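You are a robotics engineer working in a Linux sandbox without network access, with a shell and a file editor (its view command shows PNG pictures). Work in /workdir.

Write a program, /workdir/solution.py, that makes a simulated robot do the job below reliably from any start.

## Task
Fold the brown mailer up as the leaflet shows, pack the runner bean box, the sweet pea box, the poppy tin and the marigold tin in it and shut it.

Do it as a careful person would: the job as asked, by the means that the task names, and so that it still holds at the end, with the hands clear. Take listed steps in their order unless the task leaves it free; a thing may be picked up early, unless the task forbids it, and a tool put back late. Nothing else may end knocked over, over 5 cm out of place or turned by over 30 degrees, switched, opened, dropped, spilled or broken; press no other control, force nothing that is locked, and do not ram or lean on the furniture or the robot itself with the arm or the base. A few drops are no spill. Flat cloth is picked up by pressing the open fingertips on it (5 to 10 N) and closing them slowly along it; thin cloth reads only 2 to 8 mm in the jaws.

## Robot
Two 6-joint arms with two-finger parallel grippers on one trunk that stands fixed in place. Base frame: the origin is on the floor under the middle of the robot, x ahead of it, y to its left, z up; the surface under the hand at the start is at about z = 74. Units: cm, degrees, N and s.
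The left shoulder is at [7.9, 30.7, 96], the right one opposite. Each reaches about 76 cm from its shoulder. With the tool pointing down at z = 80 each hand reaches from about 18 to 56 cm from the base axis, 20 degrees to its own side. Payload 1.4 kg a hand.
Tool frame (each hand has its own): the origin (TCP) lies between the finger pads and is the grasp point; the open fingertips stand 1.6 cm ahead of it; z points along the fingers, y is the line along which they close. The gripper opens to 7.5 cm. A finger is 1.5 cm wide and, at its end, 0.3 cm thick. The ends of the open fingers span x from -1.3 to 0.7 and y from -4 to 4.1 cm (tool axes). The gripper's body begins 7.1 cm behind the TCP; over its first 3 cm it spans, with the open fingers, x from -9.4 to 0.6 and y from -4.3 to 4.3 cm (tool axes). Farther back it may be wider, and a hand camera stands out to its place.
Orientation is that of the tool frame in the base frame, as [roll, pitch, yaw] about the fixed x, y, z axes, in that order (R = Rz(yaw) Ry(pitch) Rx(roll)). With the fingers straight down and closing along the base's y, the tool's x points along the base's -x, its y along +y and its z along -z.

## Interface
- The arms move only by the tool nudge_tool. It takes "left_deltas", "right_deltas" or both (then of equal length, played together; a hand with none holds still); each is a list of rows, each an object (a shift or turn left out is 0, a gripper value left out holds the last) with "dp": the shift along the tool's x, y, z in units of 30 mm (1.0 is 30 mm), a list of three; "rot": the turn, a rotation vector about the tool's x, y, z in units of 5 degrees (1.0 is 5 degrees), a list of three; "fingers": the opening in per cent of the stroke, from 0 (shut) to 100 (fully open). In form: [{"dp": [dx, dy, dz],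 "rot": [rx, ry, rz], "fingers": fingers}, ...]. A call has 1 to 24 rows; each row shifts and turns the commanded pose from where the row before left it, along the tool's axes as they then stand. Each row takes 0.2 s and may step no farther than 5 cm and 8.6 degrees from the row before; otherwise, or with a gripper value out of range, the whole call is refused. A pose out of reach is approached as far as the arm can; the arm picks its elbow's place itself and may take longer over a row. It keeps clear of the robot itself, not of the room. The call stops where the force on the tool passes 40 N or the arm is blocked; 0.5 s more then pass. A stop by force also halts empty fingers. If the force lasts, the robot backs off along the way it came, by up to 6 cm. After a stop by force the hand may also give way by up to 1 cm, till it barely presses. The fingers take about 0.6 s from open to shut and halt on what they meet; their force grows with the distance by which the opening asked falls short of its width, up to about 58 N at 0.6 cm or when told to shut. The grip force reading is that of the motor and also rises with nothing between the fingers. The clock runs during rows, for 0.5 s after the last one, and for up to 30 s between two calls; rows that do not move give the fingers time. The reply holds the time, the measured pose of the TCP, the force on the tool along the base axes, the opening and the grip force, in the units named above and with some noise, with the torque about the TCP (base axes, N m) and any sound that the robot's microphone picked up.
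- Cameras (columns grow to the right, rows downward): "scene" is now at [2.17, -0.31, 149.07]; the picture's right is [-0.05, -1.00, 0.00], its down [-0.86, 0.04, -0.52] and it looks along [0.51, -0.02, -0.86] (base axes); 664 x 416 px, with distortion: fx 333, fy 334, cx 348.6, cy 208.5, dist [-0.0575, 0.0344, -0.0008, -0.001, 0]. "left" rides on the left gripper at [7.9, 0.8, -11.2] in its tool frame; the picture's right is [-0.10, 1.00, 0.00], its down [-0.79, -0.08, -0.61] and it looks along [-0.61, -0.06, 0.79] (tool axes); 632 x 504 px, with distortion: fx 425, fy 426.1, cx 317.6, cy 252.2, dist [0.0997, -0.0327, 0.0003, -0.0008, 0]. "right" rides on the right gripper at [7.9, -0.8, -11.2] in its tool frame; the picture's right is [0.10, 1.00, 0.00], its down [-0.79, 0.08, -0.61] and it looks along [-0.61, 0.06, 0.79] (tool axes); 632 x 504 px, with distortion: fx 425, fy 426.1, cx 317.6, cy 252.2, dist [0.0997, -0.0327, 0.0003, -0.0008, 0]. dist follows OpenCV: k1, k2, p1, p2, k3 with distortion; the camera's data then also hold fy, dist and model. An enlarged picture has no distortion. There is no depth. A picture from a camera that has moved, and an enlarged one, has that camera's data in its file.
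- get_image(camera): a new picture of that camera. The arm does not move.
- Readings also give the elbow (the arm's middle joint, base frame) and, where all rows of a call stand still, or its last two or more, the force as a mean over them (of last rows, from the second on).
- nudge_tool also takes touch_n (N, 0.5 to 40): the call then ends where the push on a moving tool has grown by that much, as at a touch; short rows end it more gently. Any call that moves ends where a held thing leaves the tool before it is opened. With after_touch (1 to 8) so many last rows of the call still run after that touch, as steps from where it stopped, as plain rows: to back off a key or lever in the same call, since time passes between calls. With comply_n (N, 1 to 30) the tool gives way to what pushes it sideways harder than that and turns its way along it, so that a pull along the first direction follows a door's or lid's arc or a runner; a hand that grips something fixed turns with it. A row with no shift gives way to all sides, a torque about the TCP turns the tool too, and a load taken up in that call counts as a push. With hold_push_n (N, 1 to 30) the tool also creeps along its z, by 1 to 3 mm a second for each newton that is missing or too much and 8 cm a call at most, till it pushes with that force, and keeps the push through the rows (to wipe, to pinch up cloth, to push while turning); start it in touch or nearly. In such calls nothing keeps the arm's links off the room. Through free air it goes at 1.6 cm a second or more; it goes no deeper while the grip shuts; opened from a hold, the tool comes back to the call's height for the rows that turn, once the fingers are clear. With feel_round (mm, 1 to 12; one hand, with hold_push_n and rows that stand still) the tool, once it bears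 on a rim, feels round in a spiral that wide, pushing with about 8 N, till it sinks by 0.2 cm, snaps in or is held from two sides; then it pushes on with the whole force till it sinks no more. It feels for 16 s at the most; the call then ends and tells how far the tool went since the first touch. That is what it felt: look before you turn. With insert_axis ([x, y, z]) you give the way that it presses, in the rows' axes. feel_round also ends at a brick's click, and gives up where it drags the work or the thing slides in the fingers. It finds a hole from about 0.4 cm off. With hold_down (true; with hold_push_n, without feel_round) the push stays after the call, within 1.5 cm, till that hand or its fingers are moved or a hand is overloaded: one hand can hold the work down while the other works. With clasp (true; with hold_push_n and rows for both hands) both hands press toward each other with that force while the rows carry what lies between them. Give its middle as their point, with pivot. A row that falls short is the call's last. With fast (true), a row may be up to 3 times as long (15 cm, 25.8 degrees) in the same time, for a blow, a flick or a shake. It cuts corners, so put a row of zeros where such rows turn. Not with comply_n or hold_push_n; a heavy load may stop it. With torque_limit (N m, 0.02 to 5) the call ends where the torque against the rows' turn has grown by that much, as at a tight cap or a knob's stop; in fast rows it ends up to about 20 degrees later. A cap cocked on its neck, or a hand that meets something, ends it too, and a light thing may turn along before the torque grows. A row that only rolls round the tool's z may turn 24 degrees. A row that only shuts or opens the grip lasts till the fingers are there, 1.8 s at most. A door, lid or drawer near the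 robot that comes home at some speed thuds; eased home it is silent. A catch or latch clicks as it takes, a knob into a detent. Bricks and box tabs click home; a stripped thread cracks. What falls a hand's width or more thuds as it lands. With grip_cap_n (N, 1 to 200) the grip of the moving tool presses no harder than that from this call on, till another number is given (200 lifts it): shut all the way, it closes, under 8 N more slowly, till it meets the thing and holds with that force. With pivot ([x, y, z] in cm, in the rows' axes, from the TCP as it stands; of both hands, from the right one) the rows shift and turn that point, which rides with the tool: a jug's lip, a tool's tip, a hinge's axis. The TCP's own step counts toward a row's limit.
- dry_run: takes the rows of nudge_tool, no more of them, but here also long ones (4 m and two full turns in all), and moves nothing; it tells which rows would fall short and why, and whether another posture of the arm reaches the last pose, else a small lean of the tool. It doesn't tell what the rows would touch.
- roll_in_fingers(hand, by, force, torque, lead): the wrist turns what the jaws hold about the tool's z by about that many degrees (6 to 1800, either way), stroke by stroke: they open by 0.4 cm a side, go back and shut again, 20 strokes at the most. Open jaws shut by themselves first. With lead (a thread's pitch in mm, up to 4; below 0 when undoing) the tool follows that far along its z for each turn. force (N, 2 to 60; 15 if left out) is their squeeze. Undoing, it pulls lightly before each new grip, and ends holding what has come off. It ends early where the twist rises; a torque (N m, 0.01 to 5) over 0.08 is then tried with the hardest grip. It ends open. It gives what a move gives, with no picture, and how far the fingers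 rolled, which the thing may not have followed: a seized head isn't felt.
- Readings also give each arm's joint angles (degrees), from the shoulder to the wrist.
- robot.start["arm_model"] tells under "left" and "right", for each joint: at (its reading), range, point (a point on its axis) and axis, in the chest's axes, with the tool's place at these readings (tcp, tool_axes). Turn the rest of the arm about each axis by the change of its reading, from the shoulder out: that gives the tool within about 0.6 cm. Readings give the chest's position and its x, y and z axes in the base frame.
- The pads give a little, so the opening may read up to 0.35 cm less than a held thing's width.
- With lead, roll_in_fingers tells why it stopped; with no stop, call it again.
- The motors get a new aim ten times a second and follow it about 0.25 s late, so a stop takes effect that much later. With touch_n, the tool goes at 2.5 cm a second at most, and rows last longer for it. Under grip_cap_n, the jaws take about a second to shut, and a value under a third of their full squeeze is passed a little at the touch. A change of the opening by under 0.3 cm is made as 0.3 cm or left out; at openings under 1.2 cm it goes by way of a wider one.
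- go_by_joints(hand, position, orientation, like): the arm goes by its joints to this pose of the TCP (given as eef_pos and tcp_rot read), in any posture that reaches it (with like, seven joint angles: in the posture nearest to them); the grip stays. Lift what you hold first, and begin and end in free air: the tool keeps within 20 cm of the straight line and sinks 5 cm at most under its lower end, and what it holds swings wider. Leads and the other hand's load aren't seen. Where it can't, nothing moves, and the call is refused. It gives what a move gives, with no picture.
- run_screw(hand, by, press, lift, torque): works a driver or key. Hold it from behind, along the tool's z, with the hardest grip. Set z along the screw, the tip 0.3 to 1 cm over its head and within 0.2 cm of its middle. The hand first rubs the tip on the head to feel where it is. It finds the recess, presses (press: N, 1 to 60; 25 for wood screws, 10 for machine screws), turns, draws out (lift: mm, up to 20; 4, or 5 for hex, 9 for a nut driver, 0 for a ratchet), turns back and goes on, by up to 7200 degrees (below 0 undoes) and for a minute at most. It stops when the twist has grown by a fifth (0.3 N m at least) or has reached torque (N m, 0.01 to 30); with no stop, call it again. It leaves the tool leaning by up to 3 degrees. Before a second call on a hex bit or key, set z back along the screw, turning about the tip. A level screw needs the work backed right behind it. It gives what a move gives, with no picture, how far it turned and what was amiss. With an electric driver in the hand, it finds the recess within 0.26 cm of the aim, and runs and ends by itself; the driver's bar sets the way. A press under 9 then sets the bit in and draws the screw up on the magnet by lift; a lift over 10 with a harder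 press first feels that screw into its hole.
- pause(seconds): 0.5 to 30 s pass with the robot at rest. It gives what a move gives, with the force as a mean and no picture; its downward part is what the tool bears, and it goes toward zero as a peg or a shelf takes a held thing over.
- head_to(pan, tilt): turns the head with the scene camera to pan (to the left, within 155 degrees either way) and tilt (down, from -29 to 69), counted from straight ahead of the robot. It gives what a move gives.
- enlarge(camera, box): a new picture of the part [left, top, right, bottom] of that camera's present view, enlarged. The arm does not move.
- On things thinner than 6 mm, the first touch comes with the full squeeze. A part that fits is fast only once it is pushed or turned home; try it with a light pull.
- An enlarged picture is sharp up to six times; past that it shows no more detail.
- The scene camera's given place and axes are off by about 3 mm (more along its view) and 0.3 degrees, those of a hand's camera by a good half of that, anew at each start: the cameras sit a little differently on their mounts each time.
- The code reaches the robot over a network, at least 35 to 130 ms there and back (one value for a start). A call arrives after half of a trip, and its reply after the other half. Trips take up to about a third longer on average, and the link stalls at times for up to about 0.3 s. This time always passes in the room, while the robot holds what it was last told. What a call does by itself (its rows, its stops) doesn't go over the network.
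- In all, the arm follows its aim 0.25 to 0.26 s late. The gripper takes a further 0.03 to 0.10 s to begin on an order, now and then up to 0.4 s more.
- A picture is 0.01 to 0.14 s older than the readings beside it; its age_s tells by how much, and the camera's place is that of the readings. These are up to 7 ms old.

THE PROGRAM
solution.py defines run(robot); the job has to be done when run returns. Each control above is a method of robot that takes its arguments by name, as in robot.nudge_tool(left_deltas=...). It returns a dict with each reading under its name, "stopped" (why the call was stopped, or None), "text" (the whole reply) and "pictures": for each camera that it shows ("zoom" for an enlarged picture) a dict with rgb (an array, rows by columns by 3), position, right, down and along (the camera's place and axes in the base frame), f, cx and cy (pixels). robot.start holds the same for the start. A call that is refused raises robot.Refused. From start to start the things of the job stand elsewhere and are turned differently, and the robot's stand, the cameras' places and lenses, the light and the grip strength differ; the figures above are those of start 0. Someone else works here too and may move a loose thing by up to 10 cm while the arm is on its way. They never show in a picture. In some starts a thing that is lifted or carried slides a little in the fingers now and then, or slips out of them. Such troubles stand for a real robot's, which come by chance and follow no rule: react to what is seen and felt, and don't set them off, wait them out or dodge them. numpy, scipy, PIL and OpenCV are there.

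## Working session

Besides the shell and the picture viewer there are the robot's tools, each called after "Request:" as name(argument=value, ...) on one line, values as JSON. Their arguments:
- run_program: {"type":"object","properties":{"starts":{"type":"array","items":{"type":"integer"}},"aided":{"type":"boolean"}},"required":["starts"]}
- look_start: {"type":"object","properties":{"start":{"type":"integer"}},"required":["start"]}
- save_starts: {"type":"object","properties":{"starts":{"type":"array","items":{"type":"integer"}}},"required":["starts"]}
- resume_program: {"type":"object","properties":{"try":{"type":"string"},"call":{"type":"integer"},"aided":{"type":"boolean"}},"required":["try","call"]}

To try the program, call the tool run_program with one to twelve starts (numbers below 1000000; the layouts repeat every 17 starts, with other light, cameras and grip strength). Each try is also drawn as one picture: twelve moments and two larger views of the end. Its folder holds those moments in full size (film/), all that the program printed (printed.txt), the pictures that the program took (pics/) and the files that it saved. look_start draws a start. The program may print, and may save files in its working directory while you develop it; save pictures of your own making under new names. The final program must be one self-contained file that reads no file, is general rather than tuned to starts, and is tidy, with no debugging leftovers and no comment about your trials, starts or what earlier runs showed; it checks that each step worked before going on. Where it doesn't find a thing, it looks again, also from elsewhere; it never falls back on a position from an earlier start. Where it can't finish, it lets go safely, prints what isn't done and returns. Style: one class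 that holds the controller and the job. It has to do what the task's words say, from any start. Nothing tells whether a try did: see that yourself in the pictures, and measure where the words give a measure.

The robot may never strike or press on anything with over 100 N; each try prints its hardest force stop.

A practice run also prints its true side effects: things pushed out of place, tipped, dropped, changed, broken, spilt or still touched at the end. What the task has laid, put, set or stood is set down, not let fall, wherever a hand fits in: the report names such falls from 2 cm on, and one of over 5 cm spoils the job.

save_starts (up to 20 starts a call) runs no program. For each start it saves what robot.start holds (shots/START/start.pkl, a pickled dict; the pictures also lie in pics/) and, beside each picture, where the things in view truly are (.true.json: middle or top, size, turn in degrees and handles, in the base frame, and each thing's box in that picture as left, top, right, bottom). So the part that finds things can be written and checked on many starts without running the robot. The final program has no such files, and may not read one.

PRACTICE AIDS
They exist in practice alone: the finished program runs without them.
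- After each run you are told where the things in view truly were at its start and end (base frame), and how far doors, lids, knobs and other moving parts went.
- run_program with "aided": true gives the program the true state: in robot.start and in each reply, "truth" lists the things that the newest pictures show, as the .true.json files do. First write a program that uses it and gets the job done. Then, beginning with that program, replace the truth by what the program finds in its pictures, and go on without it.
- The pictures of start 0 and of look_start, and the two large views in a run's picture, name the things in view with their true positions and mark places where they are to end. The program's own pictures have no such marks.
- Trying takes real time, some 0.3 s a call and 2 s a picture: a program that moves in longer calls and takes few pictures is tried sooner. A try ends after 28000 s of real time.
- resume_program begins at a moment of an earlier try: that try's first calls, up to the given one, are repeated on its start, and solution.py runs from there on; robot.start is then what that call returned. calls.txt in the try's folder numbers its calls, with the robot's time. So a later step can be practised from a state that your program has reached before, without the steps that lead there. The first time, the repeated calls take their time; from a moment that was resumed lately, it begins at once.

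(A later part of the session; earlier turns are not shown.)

```bash
cd /workdir; ls; wc -l src/*.py; cat dev/b.sh; cat dev/e35.py; cat dev/x1.py; cp -r src bak/src_092; ls bak
```

```text
__pycache__
bak
ck
dev
geo.py
pics
runs
shots
solution.py
src
start0
   332 src/a_head.py
   325 src/b_motion.py
   298 src/c_vision.py
   250 src/d_packs.py
    84 src/e_slide.py
   352 src/f_fold.py
    44 src/g_pack.py
   142 src/h_lid.py
   102 src/i_job.py
    75 src/z_dev.py
  2004 total
#!/bin/bash
cd /workdir; cat src/[a-y]_*.py src/z_dev.py dev/x1.py "$@" > solution.py; python3 -m py_compile solution.py && python3 -c "exec(open('solution.py').read())"
@guarded
def run(robot):
    chain(MailerJob.fresh(robot))
STAGES='prep clear walls ears side1 side2 pack crease shut'.split()
def lean(toward,deg,x): return frame(-Z*cos(deg)+toward*sin(deg),x)
def uvw(j,h): return j.axes.T@(j.tip(h)[0]-j.origin)
def guarded(f):
    def run(robot):
        import traceback
        try: f(robot)
        except Exception as e:
            open('log.txt','a').write(traceback.format_exc()); print('FAILED',repr(e))
        cv2.imwrite('end.png',robot.enlarge(camera='scene',box=[170,60,520,330])['pictures']['zoom']['rgb'][:,:,::-1])
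    return run
def chain(j,after=None,until=None):
    S=dict(zip(STAGES,j.steps().values()))
    for n in STAGES[STAGES.index(after)+1 if after else 0:STAGES.index(until)+1 if until else None]:
        S[n](); j.save(n)
src_068
src_073
src_074
src_077
src_078
src_078pre
src_088
src_089
src_092
```

```bash
cd /workdir; cat src/a_head.py src/b_motion.py
```

```text
"""Fold a roll-end mailer, pack four seed packs in it and shut it.

Lengths are in cm and angles in degrees. The mailer's own axes are u (along its
length), v (from the front wall to the lid) and w (up from the table).
"""
import re
from collections import namedtuple
from itertools import permutations, product

import cv2
import numpy as np
from scipy.ndimage import map_coordinates
from scipy.optimize import least_squares
from scipy.spatial import KDTree
from scipy.spatial.transform import Rotation

X, Y, Z = np.eye(3)
DOWN = np.diag([-1.0, 1.0, -1.0])
HANDS = ("left", "right")
OTHER = {"left": "right", "right": "left"}
SIDE = {"left": -1, "right": 1}  # sign of u on each hand's side of the mailer
TABLE = 74.0
STAND_FRONT = 15.4  # of the block that carries the arms, 6 to 16 cm over the table
CARD = 0.28

TIP = np.array([-0.25, 0.0, 1.6])  # end of the shut fingers, in tool axes
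JOINTS = [0, 1, 3, 4, 5, 6]
LINK_MASS = np.array([0.6, 1.45, 1.0, 0.45, 0.35, 1.0])
# Errors of an arm: joint zeros, mount, camera seat and sag per N m.
ERROR_MEAN = np.r_[np.zeros(18), 0.05, 0.03, 0.2, 0.35]
ERROR_SPREAD = np.r_[0.7, 0.7, 0.7, 3, 3, 3, [0.8] * 6, [0.17] * 6, 0.02, 0.03, 0.07, 0.15]
WRIST_PLAY = np.array([0, 0, 0, 0.15, 0.1, 0])
WRIST_BEND, ELBOW_BEND = 82, 38  # the most and the least that is asked of them
EASY_POSTURE = np.array([0.0, 40, 90, 30, 90, 0])
GENTLE_GRIP = 9  # N
STIFFNESS = np.array([70, 70, 70, 11, 9, 8])  # of the joints, N m per radian
# Balls (x, y, z from the fingertips, radius) that cover one finger, and the rest of the hand.
FINGER_BALLS = np.array([(0, 0, -0.8, 1.0), (-0.8, 0.3, -2.8, 1.9), (-2, 0.7, -5.5, 2.8), (-6, 0.7, -7.5, 2.6)])
HAND_BALLS = np.array([*product((-1.3, -7), (-2.5, 2.5), (-10,), (3,)), (-4.2, 0, -14, 3.6),
                       (-4.2, 0, -18, 3.6), (4, 0, -14, 1.5), (9, 0, -14, 2.6)])

HALF_BLANK = [
    (0, -10.38), (0.55, -10.53), (0.95, -10.92), (1.1, -11.45), (9.82, -11.45), (9.82, -11.27),
    (12.53, -11.05), (15, -9.66), (15, -6.35), (14.62, -5.96), (15.92, -5.82), (15.92, -5.4),
    (22.16, -5.08), (22.16, 5.08), (15.92, 5.4), (15.92, 5.82), (14.62, 5.96), (15, 6.38),
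    (15, 9.73), (12.53, 11.09), (9.82, 11.27), (9.82, 11.5), (8.98, 11.5), (8.98, 11.7),
    (9.98, 11.92), (10.97, 12.48), (11.97, 13.47), (12.96, 14.85), (13.82, 16.39), (13.82, 20.1),
    (8.98, 21.8), (8.98, 22.49), (8.47, 22.49), (8.47, 25.5), (8.2, 26.5), (7.25, 27.4),
    (6.25, 27.68), (0, 27.68)]
OUTLINE = np.array(HALF_BLANK + [(-u, v) for u, v in HALF_BLANK[-2:0:-1]])
SLOTS = [np.array([(9.2, 1.78), (9.2, 4.16), (9.65, 4.16), (9.65, 1.78)])[::a * b] * (a, b)
         for a in (1, -1) for b in (1, -1)]
# Inside corners of the outline where a fingertip can stand, and the way that each opens.
NOTCHES = [(np.array([side * u, v, 0]), np.array([side * a, b, 0])) for side in (1, -1)
           for u, v, a, b in ((11.4, 11.9, 0.96, 0.28), (15.6, 6.4, 0.7, 0.7),
                              (15.6, -6.4, 0.7, -0.7), (9.1, 22.7, 0.7, 0.7))] + [(-10.9 * Y, -Y)]
HUB = np.array([0, 5.5, 0])  # the middle of the whole blank
TABLE_HUE = np.array([-0.24, 0.22])  # log(R/G), log(G/B)

# Each panel's parent, a point on its crease, the way that it extends from there, and its
# corners in the flat blank. Of those in the middle only the half at +u is listed.
MIDDLE_PANELS = {
    "floor": (None, None, None, [(10.08, -5.65), (10.08, 5.65)]),
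    "front": ("floor", (0, -5.65), (0, -1), [(9.82, -11.45), (9.82, -5.65)]),
    "back": ("floor", (0, 5.65), (0, 1), [(9.82, 5.65), (9.82, 11.46)]),
    "lid": ("back", (0, 11.46), (0, 1), [(8.98, 11.46), (8.98, 22.46)]),
    "flap": ("lid", (0, 22.46), (0, 1),
             [(8.47, 22.46), (8.47, 25.5), (8.2, 26.5), (7.25, 27.4), (6.25, 27.68)])}
SIDE_PANELS = {
    "front ear": ("front", (9.75, 0), (1, 0), [(9.75, -11.27), (12.53, -11.05), (15, -9.66),
                                              (15, -6.35), (14.62, -5.96), (9.75, -5.96)]),
    "back ear": ("back", (9.75, 0), (1, 0), [(9.75, 5.96), (14.62, 5.96), (15, 6.38),
                                            (15, 9.73), (12.53, 11.09), (9.75, 11.27)]),
    "wing": ("lid", (8.95, 0), (1, 0), [(8.95, 11.7), (9.98, 11.92), (10.97, 12.48), (11.97, 13.47),
                                       (12.96, 14.85), (13.82, 16.39), (13.82, 20.1), (8.95, 21.8)]),
    "outer": ("floor", (10.08, 0), (1, 0), [(10.08, -5.82), (15.9, -5.82), (15.9, 5.82), (10.08, 5.82)]),
    "top": ("outer", (15.9, 0), (1, 0), [(15.9, -5.4), (16.57, -5.37), (16.57, 5.37), (15.9, 5.4)]),
    "inner": ("top", (16.57, 0), (1, 0), [(16.57, -5.37), (22.16, -5.08), (22.16, 5.08), (16.57, 5.37)])}
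Panel = namedtuple("Panel", "parent crease way corners")
PANELS = {name: Panel(parent, crease, way, np.array(half + [(-u, v) for u, v in half[::-1]]))
          for name, (parent, crease, way, half) in MIDDLE_PANELS.items()}
PANELS.update({
    f"{hand} {name}": Panel(parent if parent in MIDDLE_PANELS else f"{hand} {parent}",
                            (side * crease[0], 0), (side, 0), np.array(corners[::side]) * (side, 1))
    for hand, side in SIDE.items() for name, (parent, crease, _, corners) in SIDE_PANELS.items()})

# Where the mailer stands, and how far each panel is folded (for the floor: tipped).
State = namedtuple("State", "origin axes angles")
FOLD_RANGE = {"floor": (0, 30), "front": (0, 96), "back": (0, 96), "lid": (-35, 95), "flap": (-35, 100),
              "ear": (-35, 120), "wing": (-35, 120), "outer": (0, 95), "top": (0, 110), "inner": (0, 115)}
LOCKED_SIDE = {"outer": 90, "top": 86, "inner": 93, "front ear": 90, "back ear": 90}

Kind = namedtuple("Kind", "size hue")
PACKS = {"runner bean box": Kind((8.5, 5.2, 2.0), (-0.54, 0.51)),
         "sweet pea box": Kind((7.5, 4.8, 1.8), (0.37, -0.62)),
         "poppy tin": Kind((6.2, 4.2, 1.7), (1.05, 0.1)),
         "marigold tin": Kind((6.2, 4.2, 1.7), (0.55, 0.8))}
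# A pack as it lies: the middle of its underside, its axes, and its size along them.
Pack = namedtuple("Pack", "foot axes size")
# A hand's hold on a pack: the fingertips' place and axes in the pack's axes, and its width there.
Grasp = namedtuple("Grasp", "hand tip axes width")

# Where the fingertips are to be, how far open, and the force (N) that they are to exert.
Waypoint = namedtuple("Waypoint", "tip axes opening push", defaults=(None, None, np.zeros(3)))


class Unfinished(Exception):
    """A step of the job could not be done."""


class Interrupted(Unfinished):
    """A try at a step went wrong on the way; after a new look it may be made again."""


def vec(*values):
    return np.array(values, float)


def unit(v):
    return np.asarray(v, float) / np.linalg.norm(v)


def sin(degrees):
    return np.sin(np.radians(degrees))


def cos(degrees):
    return np.cos(np.radians(degrees))


def wrap(degrees, period=360):
    return (degrees + period / 2) % period - period / 2


def turn(axis, degrees=1.0):
    """Rotation matrix about a unit axis, or for a rotation vector in degrees."""
    return cv2.Rodrigues(np.radians(np.asarray(axis, float) * degrees))[0]


def turn_of(matrix):
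    """Rotation vector, in degrees."""
    return Rotation.from_matrix(matrix).as_rotvec(degrees=True)


def frame(z, x):
    """Tool axes with the fingers along z and the camera's side toward x."""
    z = unit(z)
    x = unit(x - np.dot(x, z) * z)
    return np.column_stack([x, np.cross(z, x), z])


def locked_side(hand):
    """The angles that are fixed once the walls on this hand's side are locked."""
    return {"front": 89, "back": 89.5, **{f"{hand} {part}": angle for part, angle in LOCKED_SIDE.items()}}


def folded(angles):
    """For each panel, the rotation and shift that take it from the flat blank to its place."""
    tipped = turn(X, -angles.get("floor", 0))  # about the back crease
    poses = {"floor": (tipped, CARD / 2 * Z + 5.65 * (Y - tipped[:, 1]))}
    for name, (parent, crease, way, _) in PANELS.items():
        if parent:
            rotation, shift = poses[parent]
            bent = rotation @ turn((way[1], -way[0], 0), angles.get(name, 0))
            poses[name] = bent, shift + (rotation - bent)[:, :2] @ crease
    return poses


def panel_points(corners, gap=1.5):
    """Points that cover a panel."""
    grid = np.array([*product(*map(np.arange, corners.min(0), corners.max(0), (gap, gap)))])
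    return np.vstack([corners, along_edges(corners, gap)[0].reshape(-1, 2), grid[depth_in(corners, grid) > 0.5]])


def camera_pose(picture):
    return picture["position"], np.column_stack([picture[k] for k in ("right", "down", "along")])


def posed(picture, position, axes):
    return dict(picture, position=position, right=axes[:, 0], down=axes[:, 1], along=axes[:, 2])


def project(picture, points):
    """Pixels of points; those far outside the view come out negative."""
    d = np.asarray(points, float) - picture["position"]
    depth = d @ picture["along"]
    ahead = depth > 0.55 * np.linalg.norm(d, axis=-1)
    depth = np.where(ahead, depth, 1.0)
    x, y = d @ picture["right"] / depth, d @ picture["down"] / depth
    if "dist" in picture:
        k1, k2, p1, p2, k3 = picture["dist"]
        r2 = x * x + y * y
        gain = 1 + r2 * (k1 + r2 * (k2 + r2 * k3))
        x, y = (x * gain + 2 * p1 * x * y + p2 * (r2 + 2 * x * x),
                y * gain + 2 * p2 * x * y + p1 * (r2 + 2 * y * y))
    pixels = np.stack([picture["f"] * x + picture["cx"],
                       picture.get("fy", picture["f"]) * y + picture["cy"]], -1)
    return np.where(ahead[..., None], pixels, -99.0)


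def in_view(picture, pixels, border=0):
    height, width = picture["rgb"].shape[:2]
    return np.all((pixels > border) & (pixels < vec(width, height) - 1 - border), axis=-1)


def sample(image, pixels):
    """Values of an image on a grid of pixels."""
    pixels = pixels.astype(np.float32)
    return cv2.remap(np.asarray(image, np.float32), pixels[..., 0], pixels[..., 1], cv2.INTER_LINEAR)


def depth_in(polygon, points):
    """How far points lie inside a convex counter-clockwise polygon; negative outside."""
    edges = np.roll(polygon, -1, 0) - polygon
    inward = edges[:, ::-1] * (-1, 1) / np.linalg.norm(edges, axis=1)[:, None]
    return np.min(np.asarray(points)[..., :2] @ inward.T - np.sum(polygon * inward, axis=1), axis=-1)


def hand_hull(opening):
    """Outermost points of the fingers, the gripper's body and the camera, from the fingertips."""
    fingers = [(x, side * (opening / 2 + thick), z) for side in (-1, 1)
               for z, thick, back in ((0, 0.3, -0.6), (-2.6, 0.9, -2.8), (-5.6, 2.3, -5.8))
               for x in (back, 0.85)]
    return np.array(fingers + [*product((-9.2, -4, 0.9), (-4.3, 0, 4.3), (-8.7,)),
                               *product((10.6,), (-2, 2), (-12.3, -15.5))])


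def hover(point):
    """Where the fingertips wait, a little short of a waypoint."""
    return point.tip - 4 * point.axes[:, 2] + 1.2 * Z


def along_edges(polygon, gap=0.4):
    """Points along a counter-clockwise polygon, and the outward normals there."""
    points, normals = [], []
    for a, b in zip(polygon, np.roll(polygon, -1, 0)):
        length = np.linalg.norm(b - a)
        count = int(length / gap + 0.2)
        for k in range(count):
            points.append(a + (b - a) * (k + 0.5) / count)
            normals.append(vec(b[1] - a[1], a[0] - b[0]) / length)
    return np.array(points), np.array(normals)


def blank_model():
    """A map of the panels in the flat blank (10 cells a cm), their corners, and points on their edges.

    A corner is (panel, u, v, w). An edge point has its direction too, and 1 if it is a cut edge.
    """
    cells, corners, edges = np.full((600, 600), 255, np.uint8), [], []
    for k, panel in enumerate(PANELS.values()):
        cv2.fillConvexPoly(cells, np.round(10 * panel.corners + 300).astype(np.int32), k)
        corners += [(k, *corner, w) for corner in panel.corners for w in (-CARD / 2, CARD / 2)]
        for point, normal in zip(*along_edges(panel.corners, 0.7)):
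            cut = all(depth_in(other.corners, point + 0.08 * normal) < 0 for other in PANELS.values())
            if cut or normal @ (panel.way or (0, 0)) < -0.999:
                edges.append((k, *point, 0, -normal[1], normal[0], 0, cut))
    edges += [(0, *point, 0, -normal[1], normal[0], 0, 1) for slot in SLOTS for point, normal in zip(*along_edges(slot, 0.55))]
    return cells, np.array(corners), np.array(edges)


PANEL_MAP, CORNERS, EDGES = blank_model()


def panel_poses(state):
    """Rotations and shifts that take the panels from the flat blank into the room."""
    rotations, shifts = map(np.array, zip(*folded(state.angles).values()))
    return state.axes @ rotations, state.origin + shifts @ state.axes.T


def placed(poses, points):
    """Points of the flat blank, each with its panel's number in front, in the room."""
    panels = points[:, 0].astype(int)
    return np.einsum("nij,nj->ni", poses[0][panels], points[:, 1:4]) + poses[1][panels]


def silhouette(picture, poses):
    pixels = np.round(16 * project(picture, placed(poses, CORNERS))).astype(np.int32)
    shape = np.zeros(picture["rgb"].shape[:2], np.uint8)
    for corners in np.split(pixels, 1 + np.flatnonzero(np.diff(CORNERS[:, 0]))):
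        cv2.fillConvexPoly(shape, cv2.convexHull(corners), 1, shift=4)
    return shape


def in_sight(picture, poses, points):
    """Which points no panel hides from the camera."""
    rotations, shifts = poses
    eye = np.einsum("ki,kij->kj", picture["position"] - shifts, rotations)[:, None]
    local = (points - shifts[:, None]) @ rotations
    part = local[..., 2] / (local[..., 2] - eye[..., 2])
    cells = np.clip(10 * (local + part[..., None] * (eye - local)) + 300.5, 0, 599).astype(int)
    crossed = PANEL_MAP[cells[..., 1], cells[..., 0]] == np.arange(len(eye))[:, None]
    return ~np.any(crossed & (part > 0.004), axis=0)


def crowding(places, x, y, size, weight):
    """How many edges lie on one another at each edge point of a picture; they share their credit."""
    i, j = KDTree(places).query_pairs(0.75, output_type="ndarray").T
    i, j = np.r_[i, j], np.r_[j, i]
    dx, dy = (places[i] - places[j]).T
    near = (np.maximum(1 - np.abs(dx * x[i] + dy * y[i]) / 0.7, 0)
            * np.maximum(1 - np.abs(dx * y[i] - dy * x[i]) / 0.4, 0))
    return np.maximum((size + np.bincount(i, near * size[j], len(size))) / (0.7 * weight), 1)


def likeness(picture, evidence):
    """A function that tells how well a state of the mailer fits a picture's colours and edges."""
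    level = cv2.GaussianBlur(np.log(picture["rgb"][..., 0].astype(np.float32) + 12), (0, 0), 0.8)
    dy, dx = np.gradient(level)
    slopes = cv2.GaussianBlur(np.dstack([dy * dy, -2 * dx * dy, dx * dx]), (0, 0), 1.3)
    scale = picture["f"] / 80  # pixels to a cm
    onward = EDGES[:, :4] + np.pad(0.35 * EDGES[:, 4:7], ((0, 0), (1, 0)))
    contrast, weight = np.where(EDGES[:, 7], [[0.06], [1.0]], [[0.025], [0.4]])

    def score(state):
        poses = panel_poses(state)
< truncated lines 317-383 >
...y degrees they stay within their ranges."""
        chain = self.chain[hand]
        angles = EASY_POSTURE if guess is None else guess
        for _ in range(40):
            now, now_axes, points, joint_axes = self.forward(hand, angles)
            miss = np.r_[tcp - now, 15 * cv2.Rodrigues(axes @ now_axes.T)[0].ravel()]
            if np.linalg.norm(miss) < 0.01:
                low, high = chain["range"].T
                return angles, min(np.min(angles - low), np.min(high - angles))
            jacobian = np.vstack([np.cross(joint_axes, now - points).T, 15 * joint_axes.T])
            step = np.degrees(np.linalg.solve(jacobian.T @ jacobian + (0.3 + miss @ miss) * np.eye(6),
                                              jacobian.T @ miss))
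            angles = angles + step * min(1, 25 / np.abs(step).max())
            angles[2] = max(angles[2], 1)
        return angles, -10 * np.linalg.norm(miss)

    def gravity_torques(self, hand, angles):
        tcp, axes, points, joint_axes = self.forward(hand, angles)
        centres = np.vstack([points[0], (points[1:4] + points[2:5]) / 2,
                             tcp + axes @ (-4.4, 0, -16.6), tcp + axes @ (-4, 0, -8.5)])
        moments = [LINK_MASS[j:] @ (centres[j:] - points[j]) for j in range(6)]
        return 0.0981 * np.sum(np.cross(moments, -Z) * joint_axes, axis=1)

    def true_pose(self, hand, angles, errors=None, torques=None):
        """Where the TCP truly is at these joint readings."""
        errors = self.errors[hand] if errors is None else errors
        torques = self.gravity_torques(hand, angles) if torques is None else torques
        sag = np.r_[0, errors[18:], 0] * torques + WRIST_PLAY * np.tanh(torques / 0.05)
        tcp, axes, points, _ = self.forward(hand, angles + errors[:6] + sag)
        mount = turn(errors[9:12])
        return points[0] + errors[6:9] + mount @ (tcp - points[0]), mount @ axes

    def true_camera(self, hand, tcp, axes, errors=None):
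        errors = self.errors[hand] if errors is None else errors
        position, view = self.camera_seat[hand]
        return tcp + axes @ (position + errors[12:15]), axes @ turn(errors[15:18]) @ view

    def reading(self, hand):
        return (np.array(self.reply[hand + "_eef_pos"]),
                Rotation.from_euler("xyz", self.reply[hand + "_tcp_rot"], degrees=True).as_matrix())

    def joints(self, hand, pose=None):
        """Joint angles at a pose as it is read (the present one by default)."""
        guess = np.array(self.reply[hand + "_joint angles"])[JOINTS]
        return self.inverse(hand, *(pose or self.reading(hand)), guess)[0]

    def tip(self, hand, pose=None):
        """True place of the fingertips' middle, and the true tool axes."""
        tcp, axes = self.true_pose(hand, self.joints(hand, pose))
        return tcp + axes @ TIP, axes

    def jacobian(self, hand, angles):
        """How the tip moves with the joints, in m per radian."""
        tcp, axes, points, joint_axes = self.forward(hand, angles)
        return np.cross(joint_axes, tcp + axes @ TIP - points).T / 100

    def order_for(self, hand, tip, axes, push, angles):
        """The pose to command so that the tip truly gets there and pushes with that force.

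        Where the wrist would bend or the elbow stretch too far, the hand leans as much as it must.
        """
        for _ in range(15):
            read, read_axes, _, joint_axes = self.forward(hand, angles)
            tcp, true_axes = self.true_pose(hand, angles)
            order = tip - axes @ TIP + read - tcp, read_axes @ true_axes.T @ axes
            before, solved = angles, self.inverse(hand, *order, angles)[0]
            if solved[2] > ELBOW_BEND / 2:
                angles = solved
            lean = (0.6 * (solved[3] - np.clip(solved[3], -WRIST_BEND, WRIST_BEND))
                    + 0.12 * max(ELBOW_BEND - solved[2], 0))
            if abs(lean) > 0.4:
                axes = turn(joint_axes[3], -np.clip(lean, -4, 4)) @ axes
            elif np.abs(angles - before).max() < 1:
                break
        if push.any():
            give = np.degrees(push @ self.jacobian(hand, angles) / STIFFNESS)
            limits = self.chain[hand]["range"] + (1.5, -1.5)
            order = self.forward(hand, np.clip(angles + give, *limits.T))[:2]
        return order, angles

    # ----- Motion -----

    def rows_through(self, ways, step, swing):
        """Cut the hands' waypoints into rows that they play together, slowing down toward the table."""
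        rows = {hand: [] for hand in ways}
        last = {hand: self.aim[hand] for hand in ways}
        for k in range(max(len(way) for way in ways.values())):
            legs, count = {}, 1
            for hand, way in ways.items():
                start, goal = last[hand], Waypoint(*way[min(k, len(way) - 1)])
                last[hand] = goal = goal._replace(
                    tip=start.tip if goal.tip is None else np.array(goal.tip, float),
                    axes=start.axes if goal.axes is None else goal.axes)
                spin = turn_of(start.axes.T @ goal.axes)
                legs[hand] = start, goal, spin
                count = max(count, int(np.linalg.norm(goal.tip - start.tip) / step + 0.999),
                            int(np.linalg.norm(goal.push - start.push) / 3 + 0.999),
                            int(np.linalg.norm(spin) / swing + 0.999))
            part = 0
            while part < 1:
                stride = 1 / count
                for start, goal, _ in legs.values():
                    sink = max(start.tip[2] - goal.tip[2], 1e-6)
                    stride = min(stride, max(0.4 * (start.tip[2] - part * sink - TABLE), 0.6) / sink)
                part = part + stride if part + stride < 0.999 else 1
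                for hand, (start, goal, spin) in legs.items():
                    opening = goal.opening
                    if opening is not None and start.opening is not None:
                        opening = start.opening + part * (opening - start.opening)
                    rows[hand].append(Waypoint(
                        start.tip + part * (goal.tip - start.tip), start.axes @ turn(spin, part),
                        opening, start.push + part * (goal.push - start.push)))
        return rows

    def move(self, ways, step=4.0, swing=8.0, carrying=False, **options):
        """Play waypoints for one hand or both. False if the move was cut short.

        Card that snaps away from the fingers stops a call; unless carrying, the move goes on.
        """
        rows = self.rows_through(ways, step, swing)
        total = len(next(iter(rows.values())))
        for first in range(0, total, 24):
            deltas = {hand + "_deltas": self.deltas(hand, rows[hand][first:first + 24])
                      for hand in rows}
            self.reply = self.robot.nudge_tool(**deltas, **options)
            self.trace(deltas)
            text = self.reply["text"]
            self.clicks += "".join(re.findall("heard:.*", text)).count("click")
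            if self.reply["stopped"] or "out of reach" in text:
                aims, self.astray = dict(self.aim), True
                for hand in HANDS:
                    self.command[hand] = self.reading(hand)
                    self.aim[hand] = Waypoint(*self.tip(hand))
                slipped = re.search(r"row (\d+).*held thing left", text)
                if carrying or not slipped:
                    return False
                done = first + int(slipped[1]) - 1
                rest = {hand: rows[hand][done:] if hand in rows else [aims[hand]] for hand in HANDS}
                return self.move(rest, step, swing, **options)
        return True

    def go(self, ways, **options):
        """A move that has to run to its end."""
        if not self.move(ways, **options):
            raise Interrupted("a move was cut short")

    def deltas(self, hand, rows):
        """The rows as steps from the commanded pose."""
        angles, steps = self.joints(hand, self.command[hand]), []
        for row in rows:
            (last, last_axes), aim = self.command[hand], self.aim[hand]
            shift, spin = np.zeros(3), np.zeros(3)
            if not all(np.allclose(row[k], aim[k]) for k in (0, 1, 3)):
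                (order, axes), angles = self.order_for(hand, row.tip, row.axes, row.push, angles)
                shift, spin = last_axes.T @ (order - last), turn_of(last_axes.T @ axes)
                shift *= min(1, 4.9 / max(np.linalg.norm(shift), 1e-9))
                spin *= min(1, 8.5 / max(np.linalg.norm(spin), 1e-9))
            steps.append({"dp": (shift / 3).tolist(), "rot": (spin / 5).tolist()})
            if row.opening is not None:
                steps[-1]["fingers"] = float(np.clip(row.opening / 7.5 * 100, 0, 100))
            self.command[hand] = last + last_axes @ shift, last_axes @ turn(spin)
            self.aim[hand] = row if row.opening is not None else row._replace(opening=aim.opening)
        return steps

    def lag(self, hand):
        """How far the tip stays from its aim: the push that it gives, as by a spring."""
        return self.tip(hand)[0] - self.aim[hand][0]

    def gap(self, hand):
        return self.reply[hand + "_finger_gap"]

    def arm_balls(self, hand, angles, opening):
        """Centres and radii of balls that cover the hand, the wrist and the forearm."""
        tcp, axes, points, _ = self.forward(hand, angles + self.errors[hand][:6])
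        finger = FINGER_BALLS + (0, opening / 2, 0, 0)
        balls = np.vstack([finger, finger * (1, -1, 1, 1), HAND_BALLS])
        centres = tcp + (balls[:, :3] + TIP) @ axes.T
        motor = points[4] + 0.6 * (points[4] - tcp - axes @ (-4.4, 0, -16.6))
        return (np.vstack([centres, motor, (motor + points[3]) / 2, np.linspace(points[3], points[2], 6)[:3]]),
                np.r_[balls[:, 3], 4, 4.2, 4.2, 4.2, 4.2])

    def card_points(self):
        """Points that cover the mailer as it now stands."""
        return self.origin + np.vstack([panel_points(PANELS[name].corners) @ rotation[:, :2].T + shift
                                        for name, (rotation, shift) in folded(self.angles).items()]) @ self.axes.T

    def obstacles(self, hand):
        """Points on the mailer, on the packs and round the other arm."""
        points = [self.card_points()] + [pack.foot + pack.size * (a, b, 1) @ pack.axes.T
                                         for pack in self.packs.values() for a, b in product((-0.5, 0, 0.5), repeat=2)]
        other = OTHER[hand]
        centres, radii = self.arm_balls(other, self.joints(other), self.gap(other))
        points += [centres + (radii[:, None] + 1) * way for way in (X, -X, Y, -Y, Z, -Z)]
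        return KDTree(np.vstack(points))

    def clearance(self, hand, angles, opening, obstacles):
        """How far the arm stays from the things, the table, the stand and what is beside the table."""
        centres, radii = self.arm_balls(hand, angles, opening)
        x, y, z = centres.T
        distances = (obstacles.query(centres)[0], z - TABLE, 1 - depth_in(self.leaflet, centres),
                     np.hypot(np.maximum(x - STAND_FRONT, 0), np.maximum(np.abs(z - 85) - 5.5, 0)),
                     6 + y - self.top[:, 1].min(), 6 + self.top[:, 1].max() - y)
        return np.min(distances - radii)

    def route(self, hand, first, last, opening):
        """Joint angles on a way between two postures that gives the obstacles a wide berth."""
        def leg(a, b):
            return np.linspace(a, b, int(np.abs((b - a) * (1.5, 1.5, 1.5, 1, 1, 0.7)).max() / 7) + 2)[1:]

        if self.origin is None:
            return leg(first, last)
        obstacles, rng = self.obstacles(hand), np.random.default_rng(0)
        ends = [self.clearance(hand, angles, opening, obstacles) for angles in (first, last)]
        low, high = (self.chain[hand]["range"] + (8, -8)).T
        best, least = None, np.inf
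        for spread in np.r_[0, np.linspace(3, 22, 250)]:
            via = first + rng.uniform(0.15, 0.85, 6 if spread else 1) * (last - first)
            via = np.clip(via + spread * rng.normal(size=6), low, high)
            path = np.vstack([leg(first, via), leg(via, last)])
            cost = 0.01 * len(path)
            for k, angles in enumerate(path[:-1]):
                wanted = min(3.5, ends[0] + 0.5 * k, ends[1] + 0.5 * (len(path) - 2 - k))
                cost += max(wanted - self.clearance(hand, angles, opening, obstacles), 0) ** 2
                if cost > least:
                    break
            if cost < least:
                best, least = path, cost
                if cost < 0.01 * len(path) + 0.1:
                    break
        self.dev_route(hand, spread, best, least, ends)
        return best

    def way_to(self, hand, tip, axes, opening=None):
        """Waypoints that take a free hand to a pose by its joints, never below both its ends."""
        last = self.order_for(hand, tip, axes, np.zeros(3), EASY_POSTURE)[1]
        path = self.route(hand, self.joints(hand, self.command[hand]), last, max(self.gap(hand), opening or 0))
        floor, way = min(self.aim[hand].tip[2], tip[2]), []
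        for angles in path[:-1]:
            tcp, turned = self.true_pose(hand, angles)
            way.append(Waypoint(np.maximum(tcp + turned @ TIP, (-np.inf, -np.inf, floor)), turned, opening))
        return way + [Waypoint(tip, axes, opening)]

    def park(self):
        """Draw the hands up and take them out of the scene camera's view."""
        places = {hand: vec(26, -46 * SIDE[hand], 96) for hand in HANDS}
        for _ in range(3):
            ways = {hand: [(np.r_[aim.tip[:2], TABLE + 7], None)]
                    for hand, aim in self.aim.items() if aim.tip[2] < TABLE + 5}
            if ways:
                self.move(ways)
            ways = {hand: self.way_to(hand, place, DOWN) for hand, place in places.items()
                    if np.linalg.norm(self.aim[hand].tip - place) > 2}
            if not ways or self.move(ways, step=4.8):
                break
            self.let_go()
        for hand in HANDS if self.astray else ():
            self.command[hand] = places[hand] + Z, DOWN
            self.reply = self.robot.go_by_joints(
                hand=hand, position=self.command[hand][0].tolist(), orientation=[180, 0, 180])
            self.aim[hand] = Waypoint(*self.tip(hand, self.command[hand]))
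        self.astray = False

    def let_go(self):
        """Open the fingers that hold something, and draw both hands back the way that they point."""
        ways = {}
        for hand in HANDS:
            (tip, axes), gap = self.tip(hand), self.gap(hand)
            opening = 0 if gap < 0.1 else 2.5 if gap < 0.6 else 7.5
            ways[hand] = [(tip, axes, opening)] * 3 + [(tip - 9 * axes[:, 2] + Z, axes)]
        self.move(ways, step=1.5, grip_cap_n=200)

    def at(self, u, v, w=0.0):
        """A point given in the mailer's axes."""
        return self.origin + self.axes @ vec(u, v, w)
```

```bash
cd /workdir; sed -n 305,332p src/a_head.py; sed -n 1,60p src/b_motion.py
```

```text
def likeness(picture, evidence):
    """A function that tells how well a state of the mailer fits a picture's colours and edges."""
    level = cv2.GaussianBlur(np.log(picture["rgb"][..., 0].astype(np.float32) + 12), (0, 0), 0.8)
    dy, dx = np.gradient(level)
    slopes = cv2.GaussianBlur(np.dstack([dy * dy, -2 * dx * dy, dx * dx]), (0, 0), 1.3)
    scale = picture["f"] / 80  # pixels to a cm
    onward = EDGES[:, :4] + np.pad(0.35 * EDGES[:, 4:7], ((0, 0), (1, 0)))
    contrast, weight = np.where(EDGES[:, 7], [[0.06], [1.0]], [[0.025], [0.4]])

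    def score(state):
        poses = panel_poses(state)
        shape, points = silhouette(picture, poses), placed(poses, EDGES)
        pixels = project(picture, points)
        seen = in_sight(picture, poses, points) & in_view(picture, pixels)
        edges = 0
        if seen.any():
            pixels, ways = pixels[seen], (project(picture, placed(poses, onward)) - pixels)[seen]
            length = np.linalg.norm(ways, axis=1) + 1e-6
            x, y = ways.T / length
            energy = np.abs(np.sum(sample(slopes, pixels[None])[0] * np.c_[x * x, x * y, y * y], axis=1))
            size = 2 * length / scale * weight[seen]
            edges = size / crowding(pixels / scale, x, y, size, weight[seen]) @ (energy / (energy + contrast[seen] ** 2) - 0.3)
        return cv2.mean(evidence, shape)[0] * cv2.countNonZero(shape) / scale ** 2 + edges

    return score


class MailerJob:
    """The controller of the two arms, and the job."""

    def __init__(self, robot):
        self.robot = robot
        self.reply = robot.start
        self.chain, self.camera_seat = {}, {}
        for hand in HANDS:
            model = robot.start["arm_model"][hand]
            chest = np.array(robot.start["chest position"])
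            self.chain[hand] = dict(
                at=np.array(model["at"])[JOINTS], range=np.array(model["range"])[JOINTS],
                point=np.array(model["point"])[JOINTS] + chest,
                axis=np.array([unit(model["axis"][j]) for j in JOINTS]),
                tcp=model["tcp"] + chest,
                axes=Rotation.from_matrix(np.transpose(model["tool_axes"])).as_matrix())
            tcp, axes = self.reading(hand)
            position, view = camera_pose(robot.start["pictures"][hand])
            self.camera_seat[hand] = axes.T @ (position - tcp), axes.T @ view
        self.lens = {hand: robot.start["pictures"][hand] for hand in HANDS}
        self.errors = {hand: ERROR_MEAN.copy() for hand in HANDS}
        self.command = {hand: self.reading(hand) for hand in HANDS}
        self.aim = {hand: Waypoint(*self.tip(hand)) for hand in HANDS}
        self.astray = False  # whether a cut move has left the commanded poses unknown
        self.clicks = 0
        self.scene_fix = np.zeros(3), np.eye(3)
        self.origin, self.axes, self.angles = None, None, dict.fromkeys(PANELS, 0.0)
        self.seen = None  # the mailer's state at the last look
        self.locked = []  # the hands on whose sides the walls are locked
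        self.overview, self.top, self.leaflet = None, None, None
        self.middle = 0.0  # y of the place where the work is done
        self.packs = {}  # those on the table
        self.packed = {}  # those in the mailer: u of the middle, w of the top

    # ----- Kinematics -----

    def forward(self, hand, angles):
        """TCP, tool axes, and the joints' points and axes, by the nominal model."""
        chain = self.chain[hand]
        rotation, shift = np.eye(3), np.zeros(3)
        points, axes = [], []
        for point, axis, angle in zip(chain["point"], chain["axis"], angles - chain["at"]):
            points.append(rotation @ point + shift)
            axes.append(rotation @ axis)
            rotation = rotation @ turn(axis, angle)
            shift = points[-1] - rotation @ point
        return (rotation @ chain["tcp"] + shift, rotation @ chain["axes"],
                np.array(points), np.array(axes))

    def inverse(self, hand, tcp, axes, guess=None):
        """Joint angles for a pose, and by how many degrees they stay within their ranges."""
        chain = self.chain[hand]
        angles = EASY_POSTURE if guess is None else guess
        for _ in range(40):
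            now, now_axes, points, joint_axes = self.forward(hand, angles)
            miss = np.r_[tcp - now, 15 * cv2.Rodrigues(axes @ now_axes.T)[0].ravel()]
            if np.linalg.norm(miss) < 0.01:
                low, high = chain["range"].T
                return angles, min(np.min(angles - low), np.min(high - angles))
            jacobian = np.vstack([np.cross(joint_axes, now - points).T, 15 * joint_axes.T])
```

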